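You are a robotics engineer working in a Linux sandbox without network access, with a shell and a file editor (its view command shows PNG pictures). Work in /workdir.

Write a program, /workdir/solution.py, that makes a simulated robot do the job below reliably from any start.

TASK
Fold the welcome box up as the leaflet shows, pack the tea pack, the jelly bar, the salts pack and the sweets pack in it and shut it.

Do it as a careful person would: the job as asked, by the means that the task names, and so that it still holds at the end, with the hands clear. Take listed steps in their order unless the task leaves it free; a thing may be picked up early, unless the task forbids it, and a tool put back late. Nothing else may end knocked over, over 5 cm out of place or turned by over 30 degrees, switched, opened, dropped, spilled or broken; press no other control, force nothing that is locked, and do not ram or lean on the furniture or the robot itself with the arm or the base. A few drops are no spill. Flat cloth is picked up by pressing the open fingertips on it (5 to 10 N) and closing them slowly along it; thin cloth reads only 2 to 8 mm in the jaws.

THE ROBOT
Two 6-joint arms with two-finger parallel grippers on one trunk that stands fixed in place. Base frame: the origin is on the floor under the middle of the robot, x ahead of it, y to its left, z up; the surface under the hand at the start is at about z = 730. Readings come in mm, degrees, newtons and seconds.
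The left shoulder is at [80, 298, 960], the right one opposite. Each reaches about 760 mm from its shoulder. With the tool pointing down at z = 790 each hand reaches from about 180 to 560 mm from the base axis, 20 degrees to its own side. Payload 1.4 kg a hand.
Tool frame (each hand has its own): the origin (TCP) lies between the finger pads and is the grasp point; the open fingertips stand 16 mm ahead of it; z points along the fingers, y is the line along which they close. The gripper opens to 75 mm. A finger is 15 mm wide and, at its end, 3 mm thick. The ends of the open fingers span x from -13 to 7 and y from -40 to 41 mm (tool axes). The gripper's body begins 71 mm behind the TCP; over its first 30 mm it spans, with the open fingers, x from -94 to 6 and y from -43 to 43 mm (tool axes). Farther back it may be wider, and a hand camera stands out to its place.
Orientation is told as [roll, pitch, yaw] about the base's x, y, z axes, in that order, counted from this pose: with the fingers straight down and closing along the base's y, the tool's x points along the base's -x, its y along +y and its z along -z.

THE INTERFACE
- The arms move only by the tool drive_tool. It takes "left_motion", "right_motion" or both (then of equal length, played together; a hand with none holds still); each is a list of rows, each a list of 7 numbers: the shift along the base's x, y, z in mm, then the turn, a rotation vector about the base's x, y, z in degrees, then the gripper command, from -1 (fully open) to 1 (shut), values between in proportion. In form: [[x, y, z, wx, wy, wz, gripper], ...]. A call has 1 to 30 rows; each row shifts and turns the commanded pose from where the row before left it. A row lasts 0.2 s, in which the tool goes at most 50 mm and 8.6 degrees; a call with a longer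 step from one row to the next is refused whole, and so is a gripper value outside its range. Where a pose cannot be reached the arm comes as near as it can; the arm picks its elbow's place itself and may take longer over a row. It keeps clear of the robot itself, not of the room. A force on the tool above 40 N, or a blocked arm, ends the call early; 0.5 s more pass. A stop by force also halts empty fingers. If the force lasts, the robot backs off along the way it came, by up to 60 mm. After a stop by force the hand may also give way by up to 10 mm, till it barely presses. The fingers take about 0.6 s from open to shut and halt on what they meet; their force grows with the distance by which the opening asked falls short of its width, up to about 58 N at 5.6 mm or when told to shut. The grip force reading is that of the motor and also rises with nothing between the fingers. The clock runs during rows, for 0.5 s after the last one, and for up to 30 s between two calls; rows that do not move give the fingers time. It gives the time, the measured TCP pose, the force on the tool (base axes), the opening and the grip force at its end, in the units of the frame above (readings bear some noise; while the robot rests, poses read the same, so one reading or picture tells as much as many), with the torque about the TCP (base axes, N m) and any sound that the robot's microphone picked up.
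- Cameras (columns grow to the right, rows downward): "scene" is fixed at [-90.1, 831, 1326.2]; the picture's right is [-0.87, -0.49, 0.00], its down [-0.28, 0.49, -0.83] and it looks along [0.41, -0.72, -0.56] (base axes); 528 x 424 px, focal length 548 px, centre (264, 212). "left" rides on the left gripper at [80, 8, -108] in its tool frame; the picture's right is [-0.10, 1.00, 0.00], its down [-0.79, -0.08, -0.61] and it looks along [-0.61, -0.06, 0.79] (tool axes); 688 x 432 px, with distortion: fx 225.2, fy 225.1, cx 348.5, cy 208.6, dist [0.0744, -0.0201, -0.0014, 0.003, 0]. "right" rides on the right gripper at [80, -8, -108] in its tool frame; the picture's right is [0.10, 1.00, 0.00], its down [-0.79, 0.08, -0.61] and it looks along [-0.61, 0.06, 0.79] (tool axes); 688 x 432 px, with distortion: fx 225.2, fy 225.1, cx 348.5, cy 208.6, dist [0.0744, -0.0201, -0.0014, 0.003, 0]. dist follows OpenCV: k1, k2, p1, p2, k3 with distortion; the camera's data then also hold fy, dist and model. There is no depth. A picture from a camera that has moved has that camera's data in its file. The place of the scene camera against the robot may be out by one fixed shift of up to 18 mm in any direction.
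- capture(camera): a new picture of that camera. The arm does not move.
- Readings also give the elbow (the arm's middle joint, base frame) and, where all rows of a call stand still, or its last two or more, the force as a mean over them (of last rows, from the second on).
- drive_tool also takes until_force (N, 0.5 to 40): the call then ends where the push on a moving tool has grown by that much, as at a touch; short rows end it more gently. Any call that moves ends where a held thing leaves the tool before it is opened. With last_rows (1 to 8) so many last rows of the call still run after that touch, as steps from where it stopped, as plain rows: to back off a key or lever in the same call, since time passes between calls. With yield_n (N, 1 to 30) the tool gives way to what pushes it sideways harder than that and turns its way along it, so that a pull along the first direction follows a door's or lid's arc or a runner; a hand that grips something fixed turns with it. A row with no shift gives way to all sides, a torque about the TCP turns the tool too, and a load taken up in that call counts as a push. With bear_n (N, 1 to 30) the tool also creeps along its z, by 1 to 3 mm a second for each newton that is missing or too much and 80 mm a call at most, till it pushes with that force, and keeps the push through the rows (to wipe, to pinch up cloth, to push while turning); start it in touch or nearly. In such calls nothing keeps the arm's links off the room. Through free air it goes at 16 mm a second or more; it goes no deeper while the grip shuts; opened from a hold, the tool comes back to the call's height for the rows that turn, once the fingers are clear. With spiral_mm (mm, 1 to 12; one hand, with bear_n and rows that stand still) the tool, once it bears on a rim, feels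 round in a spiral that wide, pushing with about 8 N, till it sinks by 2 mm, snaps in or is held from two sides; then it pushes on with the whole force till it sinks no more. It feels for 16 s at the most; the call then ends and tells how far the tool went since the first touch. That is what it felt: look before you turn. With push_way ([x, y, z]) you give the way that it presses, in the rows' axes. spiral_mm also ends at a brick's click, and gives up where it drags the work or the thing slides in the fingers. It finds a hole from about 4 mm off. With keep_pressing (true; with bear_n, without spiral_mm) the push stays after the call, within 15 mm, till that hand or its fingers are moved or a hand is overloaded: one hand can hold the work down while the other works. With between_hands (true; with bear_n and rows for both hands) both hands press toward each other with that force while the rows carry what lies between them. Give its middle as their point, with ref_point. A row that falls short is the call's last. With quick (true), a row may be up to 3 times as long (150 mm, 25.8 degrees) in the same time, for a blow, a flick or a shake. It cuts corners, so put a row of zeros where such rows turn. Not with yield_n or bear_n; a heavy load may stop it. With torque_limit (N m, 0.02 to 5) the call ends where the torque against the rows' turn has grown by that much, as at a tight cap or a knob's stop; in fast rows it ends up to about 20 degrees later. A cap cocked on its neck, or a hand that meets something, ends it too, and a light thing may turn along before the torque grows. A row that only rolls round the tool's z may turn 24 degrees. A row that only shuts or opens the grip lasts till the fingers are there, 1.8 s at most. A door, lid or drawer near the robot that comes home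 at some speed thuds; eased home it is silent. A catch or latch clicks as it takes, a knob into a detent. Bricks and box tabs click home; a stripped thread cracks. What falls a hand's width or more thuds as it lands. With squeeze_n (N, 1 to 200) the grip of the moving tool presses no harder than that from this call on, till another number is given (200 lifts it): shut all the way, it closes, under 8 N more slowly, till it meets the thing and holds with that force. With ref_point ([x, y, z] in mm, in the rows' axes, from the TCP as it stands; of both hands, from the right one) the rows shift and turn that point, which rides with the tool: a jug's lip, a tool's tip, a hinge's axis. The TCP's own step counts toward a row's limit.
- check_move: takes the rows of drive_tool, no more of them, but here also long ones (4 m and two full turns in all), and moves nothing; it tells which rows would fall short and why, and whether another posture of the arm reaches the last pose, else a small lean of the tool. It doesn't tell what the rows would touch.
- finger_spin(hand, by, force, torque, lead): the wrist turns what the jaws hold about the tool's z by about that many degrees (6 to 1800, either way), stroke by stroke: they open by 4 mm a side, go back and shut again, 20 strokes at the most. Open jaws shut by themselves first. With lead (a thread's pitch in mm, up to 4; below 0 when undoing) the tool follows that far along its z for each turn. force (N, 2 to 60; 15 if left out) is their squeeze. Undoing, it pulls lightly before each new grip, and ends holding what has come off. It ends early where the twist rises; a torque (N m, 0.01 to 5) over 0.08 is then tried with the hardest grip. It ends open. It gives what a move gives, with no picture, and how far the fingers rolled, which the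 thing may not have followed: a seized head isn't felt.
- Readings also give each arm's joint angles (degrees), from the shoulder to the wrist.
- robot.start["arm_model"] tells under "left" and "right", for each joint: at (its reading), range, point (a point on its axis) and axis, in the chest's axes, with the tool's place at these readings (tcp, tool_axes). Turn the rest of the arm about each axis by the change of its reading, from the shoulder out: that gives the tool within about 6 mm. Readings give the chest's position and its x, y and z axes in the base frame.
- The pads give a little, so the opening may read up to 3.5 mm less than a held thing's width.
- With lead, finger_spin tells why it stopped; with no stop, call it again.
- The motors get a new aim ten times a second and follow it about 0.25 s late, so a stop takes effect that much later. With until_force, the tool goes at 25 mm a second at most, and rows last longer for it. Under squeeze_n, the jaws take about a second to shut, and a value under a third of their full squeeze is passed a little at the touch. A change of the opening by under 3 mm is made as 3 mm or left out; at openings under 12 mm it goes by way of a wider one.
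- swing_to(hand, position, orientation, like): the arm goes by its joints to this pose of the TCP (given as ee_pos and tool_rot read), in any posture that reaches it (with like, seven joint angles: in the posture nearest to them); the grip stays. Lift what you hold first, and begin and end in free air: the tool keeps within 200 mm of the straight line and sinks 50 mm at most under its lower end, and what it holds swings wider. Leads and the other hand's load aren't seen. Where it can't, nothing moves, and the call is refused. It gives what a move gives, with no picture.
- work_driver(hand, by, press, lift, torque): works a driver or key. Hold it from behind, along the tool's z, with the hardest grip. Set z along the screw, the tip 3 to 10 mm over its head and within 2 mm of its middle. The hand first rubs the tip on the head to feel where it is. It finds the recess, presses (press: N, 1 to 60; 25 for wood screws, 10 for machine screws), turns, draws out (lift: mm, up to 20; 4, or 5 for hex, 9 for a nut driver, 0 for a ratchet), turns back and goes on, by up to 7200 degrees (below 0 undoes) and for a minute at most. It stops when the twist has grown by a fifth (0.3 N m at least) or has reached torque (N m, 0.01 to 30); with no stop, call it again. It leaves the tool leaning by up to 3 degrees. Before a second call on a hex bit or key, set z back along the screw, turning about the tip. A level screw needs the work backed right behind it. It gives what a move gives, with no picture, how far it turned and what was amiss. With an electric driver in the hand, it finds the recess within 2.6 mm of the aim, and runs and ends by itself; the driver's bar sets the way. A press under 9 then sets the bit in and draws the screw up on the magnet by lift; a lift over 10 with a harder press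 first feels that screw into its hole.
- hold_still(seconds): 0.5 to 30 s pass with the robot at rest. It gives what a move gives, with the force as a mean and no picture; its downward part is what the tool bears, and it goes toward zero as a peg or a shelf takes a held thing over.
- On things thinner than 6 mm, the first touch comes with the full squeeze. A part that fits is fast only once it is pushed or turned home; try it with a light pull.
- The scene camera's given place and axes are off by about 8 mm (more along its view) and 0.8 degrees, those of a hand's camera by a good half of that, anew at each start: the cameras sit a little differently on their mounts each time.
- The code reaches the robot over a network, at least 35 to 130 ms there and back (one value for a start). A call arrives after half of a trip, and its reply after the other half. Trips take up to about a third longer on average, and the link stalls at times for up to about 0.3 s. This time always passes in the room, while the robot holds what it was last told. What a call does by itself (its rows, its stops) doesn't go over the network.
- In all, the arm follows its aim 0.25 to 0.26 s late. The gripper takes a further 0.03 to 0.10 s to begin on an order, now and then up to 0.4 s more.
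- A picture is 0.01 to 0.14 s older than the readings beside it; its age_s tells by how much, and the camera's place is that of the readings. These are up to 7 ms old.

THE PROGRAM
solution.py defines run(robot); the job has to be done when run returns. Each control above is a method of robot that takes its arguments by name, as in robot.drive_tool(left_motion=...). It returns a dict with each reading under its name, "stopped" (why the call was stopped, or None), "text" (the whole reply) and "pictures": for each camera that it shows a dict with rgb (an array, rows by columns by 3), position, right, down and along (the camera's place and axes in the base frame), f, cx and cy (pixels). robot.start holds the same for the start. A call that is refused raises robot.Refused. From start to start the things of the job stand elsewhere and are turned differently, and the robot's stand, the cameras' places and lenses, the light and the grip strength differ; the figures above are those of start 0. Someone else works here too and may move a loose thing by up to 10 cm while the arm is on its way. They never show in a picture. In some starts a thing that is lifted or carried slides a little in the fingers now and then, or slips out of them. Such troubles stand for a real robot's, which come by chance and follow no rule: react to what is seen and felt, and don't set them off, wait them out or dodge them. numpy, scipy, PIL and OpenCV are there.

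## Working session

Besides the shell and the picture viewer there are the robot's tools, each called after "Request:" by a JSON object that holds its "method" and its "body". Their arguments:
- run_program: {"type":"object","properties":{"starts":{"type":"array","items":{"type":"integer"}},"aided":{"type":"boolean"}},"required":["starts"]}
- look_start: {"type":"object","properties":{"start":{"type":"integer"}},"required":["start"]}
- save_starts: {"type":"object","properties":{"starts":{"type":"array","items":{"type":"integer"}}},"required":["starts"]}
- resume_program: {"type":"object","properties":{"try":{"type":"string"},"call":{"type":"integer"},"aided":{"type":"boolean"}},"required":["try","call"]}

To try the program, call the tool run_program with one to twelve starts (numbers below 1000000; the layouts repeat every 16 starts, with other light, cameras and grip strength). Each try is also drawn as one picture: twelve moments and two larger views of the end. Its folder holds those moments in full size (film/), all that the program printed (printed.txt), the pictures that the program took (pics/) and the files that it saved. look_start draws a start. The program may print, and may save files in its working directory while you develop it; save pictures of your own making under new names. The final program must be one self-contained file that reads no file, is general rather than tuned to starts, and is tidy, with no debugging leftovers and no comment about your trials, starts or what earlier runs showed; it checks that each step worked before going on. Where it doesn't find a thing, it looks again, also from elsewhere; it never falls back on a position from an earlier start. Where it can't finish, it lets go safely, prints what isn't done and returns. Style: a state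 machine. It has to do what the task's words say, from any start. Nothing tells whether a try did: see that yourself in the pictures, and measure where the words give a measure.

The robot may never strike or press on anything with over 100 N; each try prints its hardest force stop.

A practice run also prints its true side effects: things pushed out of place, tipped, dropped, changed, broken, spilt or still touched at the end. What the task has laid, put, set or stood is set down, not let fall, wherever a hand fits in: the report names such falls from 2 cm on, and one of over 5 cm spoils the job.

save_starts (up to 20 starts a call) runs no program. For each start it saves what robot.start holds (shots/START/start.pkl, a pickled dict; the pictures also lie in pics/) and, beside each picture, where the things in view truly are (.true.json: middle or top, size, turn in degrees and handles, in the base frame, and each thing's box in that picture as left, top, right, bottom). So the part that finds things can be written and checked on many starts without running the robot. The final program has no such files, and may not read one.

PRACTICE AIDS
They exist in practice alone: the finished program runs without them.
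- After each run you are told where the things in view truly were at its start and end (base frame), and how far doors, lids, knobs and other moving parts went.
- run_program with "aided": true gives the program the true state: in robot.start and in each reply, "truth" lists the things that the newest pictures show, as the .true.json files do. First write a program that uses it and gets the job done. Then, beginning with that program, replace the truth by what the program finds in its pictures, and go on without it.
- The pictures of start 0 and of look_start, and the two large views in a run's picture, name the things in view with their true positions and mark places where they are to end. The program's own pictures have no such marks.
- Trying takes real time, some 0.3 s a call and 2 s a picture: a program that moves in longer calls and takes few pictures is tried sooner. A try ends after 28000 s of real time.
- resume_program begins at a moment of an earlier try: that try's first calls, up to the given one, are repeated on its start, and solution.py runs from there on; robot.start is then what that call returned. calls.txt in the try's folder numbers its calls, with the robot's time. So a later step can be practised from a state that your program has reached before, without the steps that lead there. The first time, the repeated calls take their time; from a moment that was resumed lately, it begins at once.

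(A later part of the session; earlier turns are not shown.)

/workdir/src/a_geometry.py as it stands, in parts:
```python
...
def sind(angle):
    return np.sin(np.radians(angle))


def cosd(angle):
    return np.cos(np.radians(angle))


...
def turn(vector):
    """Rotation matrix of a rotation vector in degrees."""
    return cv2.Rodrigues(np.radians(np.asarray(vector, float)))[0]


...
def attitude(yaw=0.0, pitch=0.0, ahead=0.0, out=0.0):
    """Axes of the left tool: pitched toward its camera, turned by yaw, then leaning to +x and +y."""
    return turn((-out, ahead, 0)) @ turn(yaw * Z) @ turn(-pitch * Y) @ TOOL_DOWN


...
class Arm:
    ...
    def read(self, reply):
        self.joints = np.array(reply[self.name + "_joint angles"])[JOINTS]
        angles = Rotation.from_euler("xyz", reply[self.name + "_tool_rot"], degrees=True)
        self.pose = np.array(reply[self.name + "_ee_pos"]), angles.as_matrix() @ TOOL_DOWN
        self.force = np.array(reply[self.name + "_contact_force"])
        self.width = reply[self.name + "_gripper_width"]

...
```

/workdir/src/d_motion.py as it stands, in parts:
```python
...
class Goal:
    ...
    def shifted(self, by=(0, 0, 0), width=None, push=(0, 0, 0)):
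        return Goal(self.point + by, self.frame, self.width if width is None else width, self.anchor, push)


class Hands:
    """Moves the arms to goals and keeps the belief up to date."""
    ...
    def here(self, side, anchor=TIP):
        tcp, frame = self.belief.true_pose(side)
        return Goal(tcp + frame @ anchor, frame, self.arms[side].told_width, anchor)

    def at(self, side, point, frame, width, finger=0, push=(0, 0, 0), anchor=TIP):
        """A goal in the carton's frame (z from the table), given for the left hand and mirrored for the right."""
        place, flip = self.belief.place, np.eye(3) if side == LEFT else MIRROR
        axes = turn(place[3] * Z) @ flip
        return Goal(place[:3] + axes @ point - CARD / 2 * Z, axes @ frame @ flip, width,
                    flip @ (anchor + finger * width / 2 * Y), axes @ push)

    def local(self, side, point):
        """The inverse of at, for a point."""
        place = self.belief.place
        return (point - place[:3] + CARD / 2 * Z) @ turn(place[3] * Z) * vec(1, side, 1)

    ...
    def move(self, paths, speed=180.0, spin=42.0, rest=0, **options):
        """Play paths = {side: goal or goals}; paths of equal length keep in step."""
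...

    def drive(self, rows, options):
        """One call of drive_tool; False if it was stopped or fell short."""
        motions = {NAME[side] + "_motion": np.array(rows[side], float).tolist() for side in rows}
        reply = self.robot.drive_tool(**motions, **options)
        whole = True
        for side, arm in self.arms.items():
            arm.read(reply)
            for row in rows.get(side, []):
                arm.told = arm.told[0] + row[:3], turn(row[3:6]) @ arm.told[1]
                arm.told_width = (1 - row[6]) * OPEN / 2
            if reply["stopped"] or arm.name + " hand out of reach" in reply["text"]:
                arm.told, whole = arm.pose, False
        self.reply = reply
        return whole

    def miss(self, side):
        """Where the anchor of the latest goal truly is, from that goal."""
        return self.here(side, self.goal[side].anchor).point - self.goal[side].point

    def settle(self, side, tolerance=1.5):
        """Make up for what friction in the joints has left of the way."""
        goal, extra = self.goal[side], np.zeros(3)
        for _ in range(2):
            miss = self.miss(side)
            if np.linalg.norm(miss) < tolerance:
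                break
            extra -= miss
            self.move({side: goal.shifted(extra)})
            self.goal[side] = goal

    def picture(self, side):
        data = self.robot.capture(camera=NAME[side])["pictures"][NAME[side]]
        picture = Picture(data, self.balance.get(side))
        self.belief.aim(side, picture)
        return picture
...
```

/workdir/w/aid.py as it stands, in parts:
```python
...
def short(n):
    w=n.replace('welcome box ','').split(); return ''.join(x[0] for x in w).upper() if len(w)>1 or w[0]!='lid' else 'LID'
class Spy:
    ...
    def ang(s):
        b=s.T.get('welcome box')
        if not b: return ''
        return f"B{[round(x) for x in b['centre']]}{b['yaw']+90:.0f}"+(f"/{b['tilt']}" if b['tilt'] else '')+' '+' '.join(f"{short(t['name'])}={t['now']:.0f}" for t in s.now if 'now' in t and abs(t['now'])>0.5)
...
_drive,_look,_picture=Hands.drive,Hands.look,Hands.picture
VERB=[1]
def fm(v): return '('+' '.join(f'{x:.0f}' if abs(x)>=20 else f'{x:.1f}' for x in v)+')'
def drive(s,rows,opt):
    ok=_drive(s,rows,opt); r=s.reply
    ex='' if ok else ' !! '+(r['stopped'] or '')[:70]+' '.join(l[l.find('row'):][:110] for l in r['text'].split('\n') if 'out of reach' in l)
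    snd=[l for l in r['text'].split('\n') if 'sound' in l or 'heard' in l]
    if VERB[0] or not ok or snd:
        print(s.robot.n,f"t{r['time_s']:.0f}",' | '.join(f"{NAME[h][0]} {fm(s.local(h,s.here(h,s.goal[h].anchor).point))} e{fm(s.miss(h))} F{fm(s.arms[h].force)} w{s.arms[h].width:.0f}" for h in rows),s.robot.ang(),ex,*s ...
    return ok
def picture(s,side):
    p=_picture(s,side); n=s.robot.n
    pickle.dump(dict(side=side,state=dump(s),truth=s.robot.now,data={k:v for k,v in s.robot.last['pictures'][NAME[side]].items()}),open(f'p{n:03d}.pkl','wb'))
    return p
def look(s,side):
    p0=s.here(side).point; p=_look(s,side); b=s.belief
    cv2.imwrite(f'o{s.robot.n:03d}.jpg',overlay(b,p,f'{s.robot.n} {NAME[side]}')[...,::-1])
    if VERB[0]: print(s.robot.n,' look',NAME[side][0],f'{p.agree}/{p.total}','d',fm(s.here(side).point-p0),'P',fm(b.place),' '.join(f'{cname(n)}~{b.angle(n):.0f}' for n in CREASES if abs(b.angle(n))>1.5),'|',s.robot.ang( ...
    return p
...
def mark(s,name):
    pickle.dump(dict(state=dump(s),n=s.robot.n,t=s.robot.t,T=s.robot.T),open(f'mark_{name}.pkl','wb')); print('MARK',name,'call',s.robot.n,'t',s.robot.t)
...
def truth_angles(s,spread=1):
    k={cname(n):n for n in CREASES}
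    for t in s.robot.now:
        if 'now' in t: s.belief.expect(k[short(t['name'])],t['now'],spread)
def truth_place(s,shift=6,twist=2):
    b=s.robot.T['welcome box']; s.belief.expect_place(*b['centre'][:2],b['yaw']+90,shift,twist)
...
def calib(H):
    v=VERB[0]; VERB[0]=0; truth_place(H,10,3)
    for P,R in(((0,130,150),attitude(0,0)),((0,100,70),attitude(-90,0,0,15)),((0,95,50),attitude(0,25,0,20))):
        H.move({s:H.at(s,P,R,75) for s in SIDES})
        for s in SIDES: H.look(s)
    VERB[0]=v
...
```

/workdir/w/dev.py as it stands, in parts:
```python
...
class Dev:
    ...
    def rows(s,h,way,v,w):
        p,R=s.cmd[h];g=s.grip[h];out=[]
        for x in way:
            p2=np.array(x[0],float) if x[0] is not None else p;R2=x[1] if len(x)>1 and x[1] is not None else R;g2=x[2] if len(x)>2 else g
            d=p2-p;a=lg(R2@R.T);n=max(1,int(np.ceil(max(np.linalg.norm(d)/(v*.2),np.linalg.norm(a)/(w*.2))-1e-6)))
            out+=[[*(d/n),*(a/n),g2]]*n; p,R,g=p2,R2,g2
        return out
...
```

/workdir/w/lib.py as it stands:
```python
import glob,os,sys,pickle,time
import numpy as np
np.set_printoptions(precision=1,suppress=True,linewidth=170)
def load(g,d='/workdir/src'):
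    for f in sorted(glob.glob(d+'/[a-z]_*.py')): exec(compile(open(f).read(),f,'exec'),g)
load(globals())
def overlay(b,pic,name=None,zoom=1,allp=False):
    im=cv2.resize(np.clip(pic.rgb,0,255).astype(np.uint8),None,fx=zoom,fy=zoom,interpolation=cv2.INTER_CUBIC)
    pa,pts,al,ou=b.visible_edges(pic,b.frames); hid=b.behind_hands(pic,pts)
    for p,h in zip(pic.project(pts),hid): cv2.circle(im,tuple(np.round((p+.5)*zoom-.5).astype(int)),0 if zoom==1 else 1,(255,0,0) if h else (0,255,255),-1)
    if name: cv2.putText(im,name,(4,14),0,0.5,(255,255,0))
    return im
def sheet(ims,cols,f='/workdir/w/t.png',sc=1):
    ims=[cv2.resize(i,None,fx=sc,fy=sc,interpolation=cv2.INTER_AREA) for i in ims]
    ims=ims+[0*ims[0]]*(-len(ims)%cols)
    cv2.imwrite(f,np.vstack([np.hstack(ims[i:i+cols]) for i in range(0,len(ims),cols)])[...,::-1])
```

```bash
cd /workdir; python3 - <<'EOF'
import re
s=open('src/d_motion.py').read()
old=s[s.index("    def drive(self, rows, options):"):s.index("    def miss(self, side):")]
new='''    def drive(self, rows, options):
        """One call of drive_tool; False if it was stopped or fell short."""
        motions = {NAME[side] + "_motion": np.array(rows[side], float).tolist() for side in rows}
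        reply = self.note(self.robot.drive_tool(**motions, **options))
        for side, arm in self.arms.items():
            for row in rows.get(side, []):
                arm.told = arm.told[0] + row[:3], turn(row[3:6]) @ arm.told[1]
                arm.told_width = (1 - row[6]) * OPEN / 2
        lost = [side for side in SIDES if reply["stopped"] or NAME[side] + " hand out of reach" in reply["text"]]
        for side in lost:
            self.regain(side)
        return not lost

    def note(self, reply):
        for arm in self.arms.values():
            arm.read(reply)
        self.reply = reply
        return reply

    def regain(self, side):
        """After a stop the commanded pose is unknown: come free, and give the arm its pose anew."""
        arm = self.arms[side]
        row = [*(-12 * arm.pose[1][:, 2]), 0, 0, 0, 1 - 2 * arm.told_width / OPEN]
        self.note(self.robot.drive_tool(**{arm.name + "_motion": np.array([row] * 2).tolist()}))
        arm.told = arm.pose
        try:
            self.note(self.robot.swing_to(hand=arm.name, position=self.reply[arm.name + "_ee_pos"],
                                          orientation=self.reply[arm.name + "_tool_rot"],
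                                          like=self.reply[arm.name + "_joint angles"]))
        except self.robot.Refused:
            pass
        self.goal[side] = self.here(side)

'''
s=s.replace(old,new); open('src/d_motion.py','w').write(s)
s=open('w/aid.py').read()
old=s[s.index("def drive(s,rows,opt):"):s.index("def picture(s,side):")]
new='''_regain=Hands.regain
def regain(s,side):
    r=s.reply
    if 'regained' not in r: print(' !! ',r['stopped'] or '',' '.join(l[l.find('row'):][:110] for l in r['text'].split('\\n') if 'out of reach' in l),'off',[round(np.linalg.norm(a.told[0]-a.pose[0])) for a in s.arms.values()])
    _regain(s,side); s.reply['regained']=1
Hands.regain=regain
def drive(s,rows,opt):
    ok=_drive(s,rows,opt); r=s.reply
    snd=[l for l in r['text'].split('\\n') if 'sound' in l or 'heard' in l]
    if VERB[0] or not ok or snd:
        print(s.robot.n,' | '.join(f"{NAME[h][0]}{fm(s.local(h,s.here(h,s.goal[h].anchor).point))} e{fm(s.miss(h))} F{fm(s.arms[h].force)}"+(f" w{s.arms[h].width:.1f}" if 0.5<s.arms[h].width<74 else '') for h in rows),s.robot.ang(),*snd)
    return ok
'''
s=s.replace(old,new)
s=s.replace("def fm(v): return '('+' '.join(f'{x:.0f}' if abs(x)>=20 else f'{x:.1f}' for x in v)+')'","def fm(v): return '('+' '.join(f'{round(x)}' for x in v)+')'")
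s=s.replace("""f"B{[round(x) for x in b['centre']]}{b['yaw']+90:.0f}\"""","""f"B{fm(np.array(b['centre'])-(0,0,731))}{b['yaw']+90:.0f}\"""")
s+='''
def hold(H,o,p,R,F=22,f=(0,0)):
    H.move({o:[H.at(o,(*p,15),R,0),H.at(o,(*p,0),R,0)]}); H.move({o:H.at(o,(*p,1.6),R,0,push=(*f,-F))},speed=100)
    print('  off',round(np.linalg.norm(H.arms[o].told[0]-H.arms[o].pose[0])))
def unhold(H,o,z=40):
    g=H.goal[o]; H.move({o:[g.shifted(),g.shifted((0,0,z))]},speed=100)
def tlook(H,s): truth_angles(H); H.look(s)
def both(f): return {s:f(s) for s in SIDES}
'''
open('w/aid.py','w').write(s)
EOF
cat > solution.py <<'EOF'
import sys; sys.path.insert(0,'/workdir/w')
from aid import *
@main
def run(robot,st):
    H=Hands(robot); k=(st-13)//16
    calib(H); C=(10,10)[k]; lam=(6,0)[k]
    R=attitude(0,20,0,lam); R1=attitude(0,20,0,12)
    def B(*gs,**kw): H.move({s:[H.at(s,p,R,40,1,push=f) for p,f in gs] for s in SIDES},**kw)
    B(((182,143,25),(0,0,0))); H.look(LEFT); H.look(RIGHT)
    B(((182,143,0),(0,0,0)),((182,143,0),(0,0,-2)),speed=50)
    B(((182,131,0),(0,0,-2)),((182,131,0),(0,-C,-2)),speed=60)
    for a in(10,20,30,40): B(((182,85+46*cosd(a),48*sind(a)),(0,-C,0)),speed=60)
    B(((182,140,35),(0,0,0)),speed=80); tlook(H,RIGHT)
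    s=RIGHT; o=-s
    RH=attitude(-90,25,-8,10)
    R=attitude(0,20,0,55); A=lambda p,f=(0,0,0): H.at(s,p,R,0,push=f)
    H.move({s:[A((175,150,30)),A((175,145,3))],o:[H.at(o,(60,100,80),attitude(-45,25,0,10),0),H.at(o,(-35,40,30),RH,0)]}); H.look(s); hold(H,o,(-35,40),RH,18)
    H.move({s:[A((175,145,1)),A((175,112,1))]},speed=60)
    H.move({s:[A((174,108,20)),A((170,85,35))]},speed=60)
    for a in(35,60,85,95,100):
        R=attitude(0,20*max(0,1-a/85),0,55)
        H.move({s:A((56+119*cosd(a),72,119*sind(a)),(-sind(a),0,cosd(a)))},speed=80)
    tlook(H,s)
    H.move({s:[A((75,72,119)),A((75,170,130))]}); tlook(H,s)
    unhold(H,o); tlook(H,o)
    H.move({s:H.at(s,(0,170,150),attitude(-45,20,0,20),0)});tlook(H,s)
    mark(H,'back')
    RH=attitude(-90,25,-5,15); R=attitude(-90,25,-lam,0); s,o=LEFT,RIGHT
    A=lambda p,f=(0,0,0): H.at(s,p,R,40,-1,push=f)
    H.move({o:H.at(o,(-15,45,40),RH,0),s:A((-123,55,30))}); tlook(H,s); hold(H,o,(-15,45),RH,24,(-3,0))
    H.move({s:[A((-123,55,0)),A((-123,55,0),(0,0,-2))]},speed=50)
    H.move({s:[A((-111,55,0),(0,0,-2)),A((-111,55,0),(C,0,-2))]},speed=60)
    for a in(10,20,30,45):
        H.move({s:A((-56-55*cosd(a),55,57*sind(a)),(C*cosd(a)+1.9*sind(a),0,-C*sind(a)+1.9*cosd(a)))},speed=60)
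    H.move({s:A((-120,55,42))},speed=80); tlook(H,s)
    R=attitude(-90,25,-20,0); A=lambda p,f=(0,0,0): H.at(s,p,R,75,-1,push=f)
    H.move({s:A((-112,55,12))},speed=80)
    for a in(25,45,65,85,95,100):
        H.move({s:A((-56-42*cosd(a),55,42*sind(a)),(2.6*sind(a),0,2.6*cosd(a)))},speed=60)
    H.move({s:A((-75,55,42))},speed=80);  H.move({s:A((-75,55,80))},speed=80); tlook(H,s); unhold(H,o,80); tlook(H,o)
    mark(H,'front')
EOF
```

```text
(no output)
```

Request:
{"method": "run_program", "body": {"starts": [13,29], "aided": true}}

```text
start 13: the program ran to its end; ended at 72 s after 62 calls; force stops 0; side effects: none; picture: runs/017_start13/film.png
truly, at the start (base frame, mm): welcome box middle [361.0, -5.0, 731.0], turned -91.0 degrees; tea pack middle [442.0, 287.0, 738.0], turned -10.0 degrees; welcome box inside top [365.0, -6.0, 732.0], turned -91.0 degrees; jelly bar middle [342.0, 247.0, 738.0], turned -78.0 degrees; salts pack middle [350.0, -344.0, 738.0], turned 119.0 degrees; sweets pack middle [513.0, -325.0, 738.0], turned 50.0 degrees; welcome box right wall top middle [358.0, -158.0, 731.0], turned to 0.0 degrees (shut 90.0, open 0.0); welcome box right outer wall middle [359.0, -127.0, 731.0], turned to -0.0 degrees (shut 90.0, open 0.0); welcome box right inner wall middle [358.0, -189.0, 731.0], turned to 0.0 degrees (shut 90.0, open 0.0); welcome box right back ear middle [442.0, -122.0, 731.0], turned to 0.0 degrees (shut 90.0, open 0.0); welcome box right front ear middle [276.0, -120.0, 731.0], turned to -0.0 degrees (shut 90.0, open 0.0); welcome box left front ear middle [280.0, 111.0, 731.0], turned to -0.0 degrees (shut 90.0, open 0.0); welcome box left outer wall middle [363.0, 116.0, 731.0], turned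 to -0.0 degrees (shut 90.0, open 0.0); welcome box left wall top middle [363.0, 147.0, 731.0], turned to 0.0 degrees (shut 90.0, open 0.0); welcome box left inner wall middle [364.0, 178.0, 731.0], turned to 0.0 degrees (shut 90.0, open 0.0); welcome box back wall middle [445.0, -7.0, 731.0], turned to -0.0 degrees (shut 90.0, open 0.0)
truly, at the end (base frame, mm): welcome box middle [370.0, -9.0, 731.0], turned -97.0 degrees; tea pack middle [442.0, 287.0, 738.0], turned -10.0 degrees; welcome box inside top [374.0, -9.0, 732.0], turned -97.0 degrees; jelly bar middle [342.0, 248.0, 738.0], turned -78.0 degrees; sweets pack middle [513.0, -325.0, 738.0], turned 50.0 degrees; welcome box right outer wall middle [356.0, -130.0, 731.0], turned to 0.1 degrees (shut 90.0, open 0.0); welcome box front wall middle [287.0, 1.0, 731.0], turned to 0.1 degrees (shut 90.0, open 0.0); welcome box left front ear middle [301.0, 116.0, 731.0], turned to 0.5 degrees (shut 90.0, open 0.0); welcome box right front ear middle [275.0, -114.0, 731.0], turned to 0.1 degrees (shut 90.0, open 0.0); welcome box left outer wall middle [384.0, 113.0, 731.0], turned to 0.1 degrees (shut 90.0, open 0.0); welcome box right wall top middle [353.0, -160.0, 731.0], turned to -0.0 degrees (shut 90.0, open 0.0); welcome box back wall middle [454.0, -18.0, 731.0], turned to 0.0 degrees (shut 90.0, open 0.0); welcome box right back ear middle [439.0, -133.0, 731.0], turned to 0.0 degrees (shut 90.0, open 0.0); welcome box left wall top middle [388.0, 143.0, 731.0], turned to -0.2 degrees (shut 90.0, open 0.0); welcome box right inner wall middle [349.0, -190.0, 731.0], turned to -0.0 degrees (shut 90.0, open 0.0); welcome box left inner wall middle [392.0, 173.0, 731.0], turned to -0.1 degrees (shut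 90.0, open 0.0)
truly, parts that move: welcome box right wall top turns from 90 (shut) to 0 (open) degrees: 0 at the start, 0 to 0 on the way, -0 at the end; welcome box right outer wall turns from 90 (shut) to 0 (open) degrees: -0 at the start, -0 to 0.1 on the way, 0.1 at the end; welcome box right inner wall turns from 90 (shut) to 0 (open) degrees: 0 at the start, 0 to 0 on the way, -0 at the end; welcome box right back ear turns from 90 (shut) to 0 (open) degrees: 0 at the start, 0 to 0 on the way, 0 at the end; welcome box right front ear turns from 90 (shut) to 0 (open) degrees: -0 at the start, -0 to 0.1 on the way, 0.1 at the end; welcome box left front ear turns from 90 (shut) to 0 (open) degrees: -0 at the start, -0 to 0.5 on the way, 0.5 at the end; welcome box left outer wall turns from 90 (shut) to 0 (open) degrees: -0 at the start, -0 to 0.3 on the way, 0.1 at the end; welcome box left wall top turns from 90 (shut) to 0 (open) degrees: 0 at the start, -0.2 to 0 on the way, -0.2 at the end

start 29: the program ran to its end; ended at 74 s after 66 calls; force stops 0; side effects: none; picture: runs/017_start29/film.png
truly, at the start (base frame, mm): welcome box middle [361.0, -5.0, 731.0], turned -91.0 degrees; tea pack middle [442.0, 287.0, 738.0], turned -10.0 degrees; welcome box inside top [365.0, -6.0, 732.0], turned -91.0 degrees; jelly bar middle [342.0, 247.0, 738.0], turned -78.0 degrees; salts pack middle [350.0, -344.0, 738.0], turned 119.0 degrees; sweets pack middle [513.0, -325.0, 738.0], turned 50.0 degrees; welcome box left inner wall middle [364.0, 178.0, 731.0], turned to 0.0 degrees (shut 90.0, open 0.0); welcome box left wall top middle [363.0, 147.0, 731.0], turned to 0.0 degrees (shut 90.0, open 0.0); welcome box left outer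 wall middle [363.0, 116.0, 731.0], turned to -0.0 degrees (shut 90.0, open 0.0); welcome box left front ear middle [280.0, 111.0, 731.0], turned to -0.0 degrees (shut 90.0, open 0.0); welcome box left back ear middle [446.0, 109.0, 731.0], turned to 0.0 degrees (shut 90.0, open 0.0); welcome box left lid wing middle [532.0, 98.0, 731.0], turned to 0.0 degrees (shut 90.0, open 0.0); welcome box front wall middle [277.0, -4.0, 731.0], turned to 0.0 degrees (shut 90.0, open 0.0); welcome box back wall middle [445.0, -7.0, 731.0], turned to -0.0 degrees (shut 90.0, open 0.0); welcome box right front ear middle [276.0, -120.0, 731.0], turned to -0.0 degrees (shut 90.0, open 0.0); welcome box right wall top middle [358.0, -158.0, 731.0], turned to 0.0 degrees (shut 90.0, open 0.0)
truly, at the end (base frame, mm): welcome box middle [372.0, 7.0, 731.0], turned -82.0 degrees; tea pack middle [442.0, 287.0, 738.0], turned -10.0 degrees; welcome box inside top [376.0, 7.0, 732.0], turned -82.0 degrees; jelly bar middle [336.0, 256.0, 738.0], turned -86.0 degrees; salts pack middle [350.0, -344.0, 738.0], turned 119.0 degrees; sweets pack middle [513.0, -325.0, 738.0], turned 50.0 degrees; welcome box right front ear middle [305.0, -119.0, 731.0], turned to 0.0 degrees (shut 90.0, open 0.0); welcome box left front ear middle [274.0, 110.0, 731.0], turned to 0.1 degrees (shut 90.0, open 0.0); welcome box right outer wall middle [388.0, -114.0, 731.0], turned to 0.0 degrees (shut 90.0, open 0.0); welcome box front wall middle [288.0, -5.0, 731.0], turned to 0.0 degrees (shut 90.0, open 0.0); welcome box left outer wall middle [355.0, 128.0, 731.0], turned to 0.0 degrees (shut 90.0, open 0.0); welcome box right wall top middle [392.0, -144.0, 731.0], turned to 0.0 degrees (shut 90.0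, open 0.0); welcome box left wall top middle [351.0, 158.0, 731.0], turned to 0.0 degrees (shut 90.0, open 0.0); welcome box right inner wall middle [397.0, -175.0, 731.0], turned to 0.0 degrees (shut 90.0, open 0.0); welcome box left inner wall middle [347.0, 188.0, 731.0], turned to 0.0 degrees (shut 90.0, open 0.0); welcome box right back ear middle [470.0, -96.0, 731.0], turned to 0.0 degrees (shut 90.0, open 0.0)
truly, parts that move: welcome box left inner wall turns from 90 (shut) to 0 (open) degrees: 0 at the start, 0 to 0 on the way, 0 at the end; welcome box left wall top turns from 90 (shut) to 0 (open) degrees: 0 at the start, 0 to 0 on the way, 0 at the end; welcome box left outer wall turns from 90 (shut) to 0 (open) degrees: -0 at the start, -0 to -0 on the way, 0 at the end; welcome box left front ear turns from 90 (shut) to 0 (open) degrees: -0 at the start, -0 to 0.1 on the way, 0.1 at the end; welcome box left back ear turns from 90 (shut) to 0 (open) degrees: 0 at the start, 0 to 0 on the way, 0 at the end; welcome box left lid wing turns from 90 (shut) to 0 (open) degrees: 0 at the start, 0 to 0 on the way, 0 at the end; welcome box front wall turns from 90 (shut) to 0 (open) degrees: 0 at the start, 0 to 0.2 on the way, 0 at the end; welcome box back wall turns from 90 (shut) to 0 (open) degrees: -0 at the start, -0 to -0 on the way, -0 at the end
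```

```bash
cd /workdir; cut -c1-170 runs/017_start13/out.txt; echo; cut -c1-170 runs/017_start29/out.txt | sed -n '4,10p;32,44p'
```

```text
10 l(182 141 27) e(0 -2 2) F(-1 0 0) w40.1 | r(178 142 26) e(-4 1 1) F(-1 0 0) w40.1 B(361 -5 0)-1 
11  look l 107/110 d (-1 -2 3) P (360 -4 732 0)  | B(361 -5 0)-1 
12  look r 108/110 d (-2 3 -1) P (361 -3 731 0)  | B(361 -5 0)-1 
13 l(180 141 0) e(-2 -2 0) F(0 0 2) w40.1 | r(178 142 0) e(-4 1 0) F(-1 -1 4) w40.1 B(361 -5 0)-1 
14 l(181 125 2) e(-1 -6 2) F(2 7 1) w40.8 | r(179 126 2) e(-3 5 2) F(-1 -10 0) w40.8 B(361 -6 0)-1 
15 l(182 125 5) e(0 -6 -3) F(-1 10 -1) w40.8 | r(179 126 5) e(-3 4 -3) F(0 -8 0) w40.8 B(361 -5 0)-1 RLW=3 LLW=4
16 l(184 122 17) e(2 -6 0) F(-1 9 1) w40.8 | r(179 124 15) e(-3 4 -2) F(0 -9 0) w40.8 B(362 -4 0)-1 RLW=14 LLW=17
17 l(175 55 35) e(-7 -70 11) F(1 0 -1) w40.1 | r(176 54 34) e(-6 71 10) F(2 1 -1) w40.1 B(363 -3 0)-1 LLW=3
18 l(181 51 42) e(-1 -69 11) F(-1 0 0) w40.1 | r(181 52 41) e(-1 68 11) F(0 1 0) w40.1 B(363 -3 0)-1 LLW=3
19 l(180 138 33) e(-2 -2 -2) F(2 -1 -1) w40.1 | r(182 138 33) e(0 2 -2) F(0 0 0) w40.1 B(363 -3 0)-1 LLW=3
20  look r 108/110 d (-2 -2 -2) P (362 -3 731 0) LLW~2 | B(363 -3 0)-1 LLW=3
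21 r(175 145 6) e(0 0 3) F(-1 0 0) | l(-34 40 31) e(1 0 1) F(-1 0 1) B(363 -3 0)-1 
22  look r 128/132 d (-2 -5 -1) P (362 -4 731 0) LLW~2 | B(363 -3 0)-1 
23 l(-34 40 4) e(1 0 4) F(0 0 1) B(363 -4 0)-1 
24 l(-41 42 0) e(-6 2 -2) F(1 0 16) B(363 -3 0)-1 
  off 91
25 r(175 113 4) e(0 -1 3) F(-2 0 0) B(363 -3 0)-1 
26 r(168 86 32) e(-2 -1 -3) F(1 1 -2) B(363 -3 0)-1 
27 r(151 72 69) e(-2 0 1) F(2 1 0) B(363 -3 0)-1 
28 r(111 71 103) e(-4 1 0) F(0 -1 0) B(363 -3 0)-1 
29 r(61 72 116) e(-5 0 -2) F(0 0 0) B(363 -3 0)-1 
30 r(40 72 116) e(-6 0 -2) F(1 -1 0) B(363 -3 0)-1 
31 r(30 72 115) e(-6 0 -2) F(0 1 1) B(363 -3 0)-1 
32  look r 103/166 d (0 -1 -1) P (362 -4 731 0) LLW~2 | B(363 -3 0)-1 
33 r(75 169 132) e(0 1 2) F(-1 0 0) B(363 -3 0)-1 
34  look r 171/236 d (-1 0 3) P (362 -4 731 0) LLW~2 | B(363 -3 0)-1 
35 l(-35 40 39) e(0 0 -3) F(0 0 -1) B(363 -4 0)-1 
36  look l 170/202 d (-2 2 -2) P (361 -4 731 0) LLW~2 | B(363 -4 0)-1 
37 r(1 172 149) e(1 -2 -1) F(-1 0 -1) B(363 -4 0)-1 
38  look r 245/349 d (0 1 3) P (362 -2 731 1) LLW~2 | B(363 -4 0)-1 
MARK back call 38 t 43.5
39 r(-16 45 41) e(-1 0 1) F(-1 -1 0) | l(-123 56 28) e(0 1 -2) F(1 0 -1) w40.1 B(363 -4 0)-1 
40  look l 145/183 d (0 2 -1) P (362 -2 731 1) LLW~2 | B(363 -4 0)-1 
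41 r(-13 44 3) e(2 1 3) F(1 0 0) B(363 -4 0)-1 
42 r(-22 51 -5) e(-7 -6 -7) F(2 -2 24) B(363 -4 0)-1 
  off 130
43 l(-126 56 1) e(-3 1 1) F(0 2 7) w40.1 B(363 -4 0)-1 
44 l(-93 58 2) e(18 3 2) F(-6 0 0) w40.6 B(371 -8 0)-6 
45 l(-45 34 34) e(66 -20 25) F(0 0 0) w40.1 B(371 -9 0)-7 
46 l(-42 38 39) e(66 -16 20) F(-1 -1 1) w40.1 B(371 -9 0)-7 
47 l(-45 45 44) e(59 -9 15) F(-1 0 0) w40.1 B(371 -9 0)-7 
48 l(-48 54 46) e(47 0 5) F(0 0 -1) w40.1 B(371 -9 0)-7 
49 l(-119 55 40) e(1 0 -2) F(0 0 0) w40.1 B(371 -9 0)-7 
50  look l 47/178 d (-1 1 0) P (362 -2 731 1) LLW~2 | B(371 -9 0)-7 
51 l(-112 55 13) e(0 0 1) F(0 0 0) B(371 -9 0)-7 
52 l(-83 48 26) e(11 -7 8) F(0 0 0) B(371 -8 0)-7 
53 l(-70 48 37) e(16 -7 8) F(0 0 -1) B(371 -8 0)-7 
54 l(-56 48 47) e(17 -7 9) F(0 0 0) B(371 -8 0)-7 
55 l(-41 50 52) e(18 -5 10) F(-1 0 0) B(371 -8 0)-7 
56 l(-35 50 51) e(18 -4 10) F(0 1 0) B(371 -8 0)-7 
57 l(-33 53 48) e(15 -2 7) F(-1 1 1) B(371 -8 0)-7 
58 l(-75 55 42) e(0 0 0) F(1 0 0) B(371 -8 0)-7 
59 l(-75 56 77) e(0 1 -3) F(0 0 -1) B(371 -8 0)-7 
60  look l 91/232 d (2 5 -1) P (362 -2 731 1) LLW~2 | B(371 -8 0)-7 
61 r(-14 45 80) e(1 0 -1) F(0 -1 -1) B(370 -9 0)-7 
62  look r 127/233 d (-11 9 -3) P (362 -1 731 1) LLW~3 | B(370 -9 0)-7 
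MARK front call 62 t 72.1

13 l(181 144 1) e(-1 1 1) F(-3 1 2) w40.0 | r(182 143 2) e(0 0 2) F(-1 0 3) w40.0 B(361 -6 0)-1 
14 l(182 63 5) e(0 -68 5) F(-1 1 0) w40.0 | r(180 62 5) e(-2 69 5) F(-2 -1 0) w40.0 B(364 10 0)8 
15 l(186 61 17) e(4 -69 9) F(2 -1 -1) w40.0 | r(185 61 15) e(2 69 6) F(-1 0 0) w40.0 B(364 10 0)8 
16 l(184 58 25) e(3 -70 8) F(0 0 -1) w40.0 | r(185 58 26) e(3 70 9) F(-2 -1 0) w40.0 B(364 10 0)8 
17 l(185 54 32) e(3 -70 8) F(-1 2 0) w40.0 | r(185 54 32) e(3 71 8) F(0 0 0) w40.0 B(364 10 0)8 
18 l(183 50 37) e(1 -70 6) F(-1 2 0) w40.0 | r(185 49 39) e(3 71 9) F(1 0 0) w40.0 B(364 10 0)8 
19 l(179 140 31) e(-3 0 -4) F(0 0 0) w40.0 | r(180 140 30) e(-2 0 -5) F(-2 0 0) w40.0 B(364 10 0)8 
39 r(-13 45 40) e(2 0 0) F(-2 0 1) | l(-122 56 29) e(1 1 -1) F(0 1 -1) w40.0 B(364 9 0)8 
40  look l 20/174 d (-6 -2 -1) P (362 -5 732 0)  | B(364 9 0)8 
41 r(-11 44 2) e(4 1 2) F(-1 0 1) B(364 9 0)8 
 !!  stopped in row 8 (right hand): the arm was blocked (hand on something outside); the commanded pose is now the measured one  off [2, 150]
46 r(-20 65 12) e(0 0 0) F(-1 0 0) B(364 9 0)8 
  off 0
47 l(-122 57 2) e(1 2 2) F(0 1 4) w39.9 B(364 9 0)8 
48 l(-36 36 19) e(75 -19 19) F(1 -1 -1) w40.0 B(372 7 0)8 
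49 l(-32 33 32) e(78 -22 22) F(0 0 0) w40.0 B(372 7 0)8 
50 l(-34 38 37) e(74 -17 17) F(1 0 0) w40.0 B(372 7 0)8 
51 l(-35 44 41) e(68 -11 12) F(0 -1 -1) w40.0 B(372 7 0)8 
52 l(-39 53 42) e(56 -2 2) F(-1 0 0) w40.0 B(372 7 0)8 
53 l(-118 55 40) e(2 0 -2) F(0 -1 0) w40.0 B(372 7 0)8 
```

```bash
cd /workdir; cat > solution.py <<'EOF'
import sys; sys.path.insert(0,'/workdir/w')
from aid import *
def wing(H,sides,C,lam,top,n):
    R=attitude(0,20,0,lam)
    def B(*gs,**kw): H.move({s:[H.at(s,p,R,60,1,push=f) for p,f in gs] for s in sides},**kw)
    B(((182,141,25),(0,0,0)))
    B(((182,141,0),(0,0,0)),((182,141,0),(0,0,-2)),((182,131,0),(0,0,-2)),((182,131,0),(0,-C,-2)),speed=60)
    B(*[((182,85+46*cosd(a),48*sind(a)),(0,-C*cosd(a)-1.3*sind(a),-C*sind(a)+1.3*cosd(a))) for a in np.linspace(0,top,n+1)[1:]],speed=240)
    B(((182,141,40),(0,0,0)),speed=120)
def front(H,s,C,lam,top,n,y=25):
    R=attitude(-90,25,-lam,0)
    def B(*gs,**kw): H.move({s:[H.at(s,p,R,50,-1,push=f) for p,f in gs]},**kw)
    B(((-122,y,25),(0,0,0))); H.look(s)
    B(((-122,y,0),(0,0,0)),((-122,y,0),(0,0,-2)),((-111,y,0),(0,0,-2)),((-111,y,0),(C,0,-2)),speed=60)
    B(*[((-56-55*cosd(a),y,57*sind(a)),(C*cosd(a)+1.9*sind(a),0,-C*sind(a)+1.9*cosd(a))) for a in np.linspace(0,top,n+1)[1:]],speed=240)
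    B(((-122,y,45),(0,0,0)),speed=120)
@main
def run(robot,st):
    H=Hands(robot); k=(st-13)//16
    calib(H)
    RH=attitude(-90,15,5,0)
    if k==0:
        H.move({LEFT:H.at(LEFT,(45,0,40),RH,0),RIGHT:H.at(RIGHT,(182,141,40),attitude(0,20),60,1)}); H.look(LEFT); H.look(RIGHT); hold(H,LEFT,(45,0),RH,22); wing(H,[RIGHT],4,6,40,2); tlook(H,RIGHT); unhold(H,LEFT)
    if k==1:
        H.move({s:H.at(s,(182,141,40),attitude(0,20),60,1) for s in SIDES}); H.look(LEFT); H.look(RIGHT); wing(H,SIDES,6,6,40,2); tlook(H,RIGHT)
    H.move({RIGHT:H.at(RIGHT,(10,10,40),RH,0),LEFT:H.at(LEFT,(-100,100,80),attitude(-90,25),50)}); truth_place(H,3,1); H.look(RIGHT); hold(H,RIGHT,(10,-10),RH,20,(-2,0))
    front(H,LEFT,(5,7)[k],6,40,2); tlook(H,LEFT)
EOF
```

```text
(no output)
```

Request:
{"method": "run_program", "body": {"starts": [13,29], "aided": true}}

```text
start 13: the program ran to its end; ended at 37 s after 34 calls; force stops 0; side effects: welcome box is still touched; picture: runs/018_start13/film.png
truly, at the start (base frame, mm): welcome box middle [361.0, -5.0, 731.0], turned -91.0 degrees; tea pack middle [442.0, 287.0, 738.0], turned -10.0 degrees; welcome box inside top [365.0, -6.0, 732.0], turned -91.0 degrees; jelly bar middle [342.0, 247.0, 738.0], turned -78.0 degrees; salts pack middle [350.0, -344.0, 738.0], turned 119.0 degrees; sweets pack middle [513.0, -325.0, 738.0], turned 50.0 degrees; welcome box right wall top middle [358.0, -158.0, 731.0], turned to 0.0 degrees (shut 90.0, open 0.0); welcome box right outer wall middle [359.0, -127.0, 731.0], turned to -0.0 degrees (shut 90.0, open 0.0); welcome box right inner wall middle [358.0, -189.0, 731.0], turned to 0.0 degrees (shut 90.0, open 0.0); welcome box right back ear middle [442.0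, -122.0, 731.0], turned to 0.0 degrees (shut 90.0, open 0.0); welcome box right front ear middle [276.0, -120.0, 731.0], turned to -0.0 degrees (shut 90.0, open 0.0); welcome box left front ear middle [280.0, 111.0, 731.0], turned to -0.0 degrees (shut 90.0, open 0.0); welcome box left outer wall middle [363.0, 116.0, 731.0], turned to -0.0 degrees (shut 90.0, open 0.0); welcome box left wall top middle [363.0, 147.0, 731.0], turned to 0.0 degrees (shut 90.0, open 0.0); welcome box left inner wall middle [364.0, 178.0, 731.0], turned to 0.0 degrees (shut 90.0, open 0.0); welcome box back wall middle [445.0, -7.0, 731.0], turned to -0.0 degrees (shut 90.0, open 0.0)
truly, at the end (base frame, mm): welcome box middle [361.0, -5.0, 731.0], turned -91.0 degrees; tea pack middle [442.0, 287.0, 738.0], turned -10.0 degrees; welcome box inside top [365.0, -6.0, 732.0], turned -91.0 degrees; jelly bar middle [342.0, 247.0, 738.0], turned -78.0 degrees; salts pack middle [350.0, -344.0, 738.0], turned 119.0 degrees; sweets pack middle [513.0, -325.0, 738.0], turned 50.0 degrees; welcome box front wall middle [277.0, -4.0, 731.0], turned to 0.1 degrees (shut 90.0, open 0.0); welcome box back wall middle [445.0, -7.0, 731.0], turned to 0.1 degrees (shut 90.0, open 0.0); welcome box left front ear middle [280.0, 111.0, 731.0], turned to 0.1 degrees (shut 90.0, open 0.0); welcome box left outer wall middle [363.0, 117.0, 731.0], turned to 0.0 degrees (shut 90.0, open 0.0); welcome box left back ear middle [446.0, 109.0, 731.0], turned to 0.0 degrees (shut 90.0, open 0.0); welcome box right outer wall middle [359.0, -127.0, 731.0], turned to 0.0 degrees (shut 90.0, open 0.0); welcome box right back ear middle [442.0, -122.0, 731.0], turned to 0.0 degrees (shut 90.0, open 0.0); welcome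 box left wall top middle [363.0, 147.0, 731.0], turned to -0.0 degrees (shut 90.0, open 0.0); welcome box lid middle [529.0, -8.0, 731.0], turned to -0.0 degrees (shut 90.0, open 0.0); welcome box right front ear middle [276.0, -120.0, 731.0], turned to 0.0 degrees (shut 90.0, open 0.0)
truly, parts that move: welcome box right wall top turns from 90 (shut) to 0 (open) degrees: 0 at the start, 0 to 0 on the way, -0 at the end; welcome box right outer wall turns from 90 (shut) to 0 (open) degrees: -0 at the start, -0 to -0 on the way, 0 at the end; welcome box right inner wall turns from 90 (shut) to 0 (open) degrees: 0 at the start, 0 to 0 on the way, 0 at the end; welcome box right back ear turns from 90 (shut) to 0 (open) degrees: 0 at the start, 0 to 0 on the way, 0 at the end; welcome box right front ear turns from 90 (shut) to 0 (open) degrees: -0 at the start, -0 to 0.1 on the way, 0 at the end; welcome box left front ear turns from 90 (shut) to 0 (open) degrees: -0 at the start, -0 to 0.1 on the way, 0.1 at the end; welcome box left outer wall turns from 90 (shut) to 0 (open) degrees: -0 at the start, -0 to -0 on the way, 0 at the end; welcome box left wall top turns from 90 (shut) to 0 (open) degrees: 0 at the start, 0 to 0 on the way, -0 at the end

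start 29: the program ran to its end; ended at 31 s after 31 calls; force stops 0; side effects: welcome box is still touched; picture: runs/018_start29/film.png
truly, at the start (base frame, mm): welcome box middle [361.0, -5.0, 731.0], turned -91.0 degrees; tea pack middle [442.0, 287.0, 738.0], turned -10.0 degrees; welcome box inside top [365.0, -6.0, 732.0], turned -91.0 degrees; jelly bar middle [342.0, 247.0, 738.0], turned -78.0 degrees; salts pack middle [350.0, -344.0, 738.0], turned 119.0 degrees; sweets pack middle [513.0, -325.0, 738.0], turned 50.0 degrees; welcome box left inner wall middle [364.0, 178.0, 731.0], turned to 0.0 degrees (shut 90.0, open 0.0); welcome box left wall top middle [363.0, 147.0, 731.0], turned to 0.0 degrees (shut 90.0, open 0.0); welcome box left outer wall middle [363.0, 116.0, 731.0], turned to -0.0 degrees (shut 90.0, open 0.0); welcome box left front ear middle [280.0, 111.0, 731.0], turned to -0.0 degrees (shut 90.0, open 0.0); welcome box left back ear middle [446.0, 109.0, 731.0], turned to 0.0 degrees (shut 90.0, open 0.0); welcome box left lid wing middle [532.0, 98.0, 731.0], turned to 0.0 degrees (shut 90.0, open 0.0); welcome box front wall middle [277.0, -4.0, 731.0], turned to 0.0 degrees (shut 90.0, open 0.0); welcome box back wall middle [445.0, -7.0, 731.0], turned to -0.0 degrees (shut 90.0, open 0.0); welcome box right front ear middle [276.0, -120.0, 731.0], turned to -0.0 degrees (shut 90.0, open 0.0); welcome box right wall top middle [358.0, -158.0, 731.0], turned to 0.0 degrees (shut 90.0, open 0.0)
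truly, at the end (base frame, mm): welcome box middle [352.0, -6.0, 731.0], turned -92.0 degrees; tea pack middle [442.0, 287.0, 738.0], turned -10.0 degrees; welcome box inside top [356.0, -6.0, 732.0], turned -92.0 degrees; salts pack middle [350.0, -344.0, 738.0], turned 119.0 degrees; sweets pack middle [513.0, -325.0, 738.0], turned 50.0 degrees; welcome box front wall middle [268.0, -4.0, 732.0], turned to 1.3 degrees (shut 90.0, open 0.0); welcome box back wall middle [437.0, -9.0, 731.0], turned to 0.0 degrees (shut 90.0, open 0.0); welcome box left front ear middle [273.0, 112.0, 732.0], turned to 0.0 degrees (shut 90.0, open 0.0); welcome box left outer wall middle [356.0, 116.0, 731.0], turned to 0.0 degrees (shut 90.0, open 0.0); welcome box left back ear middle [439.0, 107.0, 731.0], turned to 0.0 degrees (shut 90.0, open 0.0); welcome box right outer wall middle [348.0, -128.0, 731.0], turned to 0.0 degrees (shut 90.0, open 0.0); welcome box right back ear middle [431.0, -124.0, 731.0], turned to 0.0 degrees (shut 90.0, open 0.0); welcome box left wall top middle [357.0, 147.0, 731.0], turned to -0.0 degrees (shut 90.0, open 0.0); welcome box lid middle [520.0, -11.0, 731.0], turned to 0.0 degrees (shut 90.0, open 0.0); welcome box right front ear middle [266.0, -119.0, 732.0], turned to 0.0 degrees (shut 90.0, open 0.0); welcome box right wall top middle [347.0, -159.0, 731.0], turned to -0.0 degrees (shut 90.0, open 0.0)
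truly, parts that move: welcome box left inner wall turns from 90 (shut) to 0 (open) degrees: 0 at the start, 0 to 0 on the way, -0 at the end; welcome box left wall top turns from 90 (shut) to 0 (open) degrees: 0 at the start, 0 to 0 on the way, -0 at the end; welcome box left outer wall turns from 90 (shut) to 0 (open) degrees: -0 at the start, -0 to -0 on the way, 0 at the end; welcome box left front ear turns from 90 (shut) to 0 (open) degrees: -0 at the start, -0 to -0 on the way, 0 at the end; welcome box left back ear turns from 90 (shut) to 0 (open) degrees: 0 at the start, 0 to 0 on the way, 0 at the end; welcome box left lid wing turns from 90 (shut) to 0 (open) degrees: 0 at the start, 0 to 16.6 on the way, 0.6 at the end; welcome box front wall turns from 90 (shut) to 0 (open) degrees: 0 at the start, 0 to 1.3 on the way, 1.3 at the end; welcome box back wall turns from 90 (shut) to 0 (open) degrees: -0 at the start, -0 to -0 on the way, 0 at the end
```

```bash
cd /workdir; cut -c1-170 runs/018_start13/out.txt; echo; cut -c1-170 runs/018_start29/out.txt
```

```text
10 l(45 -1 44) e(0 -1 4) F(0 0 0) | r(182 138 43) e(0 3 3) F(2 1 0) w60.0 B(361 -5 0)-1 
11  look l 147/168 d (0 6 1) P (360 -4 732 0)  | B(361 -5 0)-1 
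12  look r 109/113 d (-1 3 -2) P (361 -3 732 0)  | B(361 -5 0)-1 
13 l(46 -2 6) e(1 -2 6) F(0 0 0) B(361 -5 0)-1 
14 l(44 0 -1) e(-1 0 -3) F(0 0 20) B(361 -5 0)-1 
  off 78
15 r(181 140 24) e(-1 1 -1) F(3 1 0) w60.0 B(361 -5 0)-1 
16 r(180 127 0) e(-2 4 0) F(-2 -4 2) w60.2 B(361 -5 0)-1 
17 r(177 98 21) e(-5 22 -10) F(-2 -1 0) w60.0 B(361 -5 0)-1 
18 r(181 138 37) e(-1 3 -3) F(2 1 -1) w60.0 B(361 -5 0)-1 
19  look r 102/106 d (0 0 -1) P (361 -3 732 0)  | B(361 -5 0)-1 
20 l(45 0 41) e(0 0 -1) F(2 -1 0) B(361 -5 0)-1 
21 r(12 11 36) e(2 -1 -4) F(1 1 -1) | l(-100 99 79) e(0 -1 -1) F(0 0 0) w50.4 B(361 -5 0)-1 
22  look r 138/171 d (1 -4 -2) P (360 -5 732 0)  | B(361 -5 0)-1 
23 r(11 -11 3) e(1 1 3) F(0 -1 2) B(361 -5 0)-1 
24 r(9 -9 0) e(-1 -1 -1) F(1 -1 18) B(361 -5 0)-1 
  off 74
25 l(-123 24 25) e(-1 -1 0) F(0 1 0) w50.4 B(361 -5 0)-1 
26  look l 95/110 d (-2 3 -2) P (359 -5 732 0)  | B(361 -5 0)-1 
 !!   row 6 (row 6: the arm would meet the other arm; short by 7.0 mm and 1.0 degrees) off [31, 74]
28 l(-83 34 24) e(0 0 0) F(1 0 0) w50.4 B(361 -5 0)-1 
 !!   row 1 (row 1: the arm would meet the other arm; short by 33.0 mm and 6.0 degrees) off [44, 74]
30 l(-79 42 46) e(0 0 0) F(0 -1 -2) w50.4 B(361 -5 0)-1 
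31 l(-122 27 47) e(0 2 2) F(-1 1 0) w50.4 B(361 -5 0)-1 
32  look l 63/88 d (0 0 0) P (359 -5 732 0)  | B(361 -5 0)-1 

10 l(180 138 43) e(-2 -3 3) F(-1 -1 0) w60.0 | r(180 140 43) e(-2 1 3) F(-3 0 0) w60.0 B(361 -5 0)-1 
11  look l 115/120 d (-2 -3 2) P (360 -4 732 0)  | B(361 -5 0)-1 
12  look r 103/113 d (-3 2 -1) P (360 -4 732 0)  | B(361 -5 0)-1 
13 l(178 141 23) e(-4 0 -2) F(-2 0 0) w60.0 | r(180 142 22) e(-2 -1 -3) F(2 1 0) w60.0 B(361 -5 0)-1 
14 l(179 127 0) e(-3 -4 0) F(-2 7 1) w60.5 | r(177 124 0) e(-5 7 0) F(-2 -6 2) w60.5 B(361 -5 0)-1 
15 l(172 124 16) e(-10 4 -15) F(1 5 0) w60.5 | r(169 124 14) e(-13 -4 -16) F(-1 -6 1) w60.5 B(352 -5 0)-1 RLW=15 LLW=17
16 l(180 139 38) e(-2 -2 -2) F(2 -1 -1) w60.0 | r(179 141 37) e(-3 0 -3) F(0 0 0) w60.0 B(352 -6 0)-2 LLW=1
17  look r 106/110 d (6 1 5) P (359 -4 732 0)  | B(352 -6 0)-2 LLW=1
18 r(10 10 37) e(0 0 -3) F(0 0 1) | l(-98 100 82) e(2 0 2) F(-1 1 1) w50.0 B(352 -6 0)-2 
19  look r 118/181 d (0 -5 -1) P (351 -6 732 -1)  | B(352 -6 0)-2 
20 r(10 -9 4) e(0 -1 4) F(0 -1 2) B(352 -6 0)-2 
21 r(8 -9 2) e(-2 -1 0) F(3 0 19) B(352 -6 0)-2 
  off 73
22 l(-123 26 28) e(-1 1 3) F(0 0 1) w50.0 B(352 -6 0)-2 
23  look l 91/112 d (-1 5 -2) P (349 -6 732 -1)  | B(352 -6 0)-2 
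 !!   row 8 (row 8: the arm would meet the other arm; short by 5.0 mm and 1.0 degrees) off [45, 73]
25 l(-71 30 28) e(0 0 0) F(0 0 -1) w50.0 B(352 -6 0)-2 FW=1
 !!   row 1 (row 1: the arm would meet the other arm; short by 29.0 mm and 5.0 degrees) off [35, 73]
27 l(-65 37 52) e(0 0 0) F(1 -1 -1) w50.0 B(352 -6 0)-2 FW=1
28 l(-120 26 47) e(2 1 2) F(0 1 1) w50.0 B(352 -6 0)-2 FW=1
29  look l 62/98 d (0 0 0) P (349 -6 732 -1)  | B(352 -6 0)-2 FW=1
```

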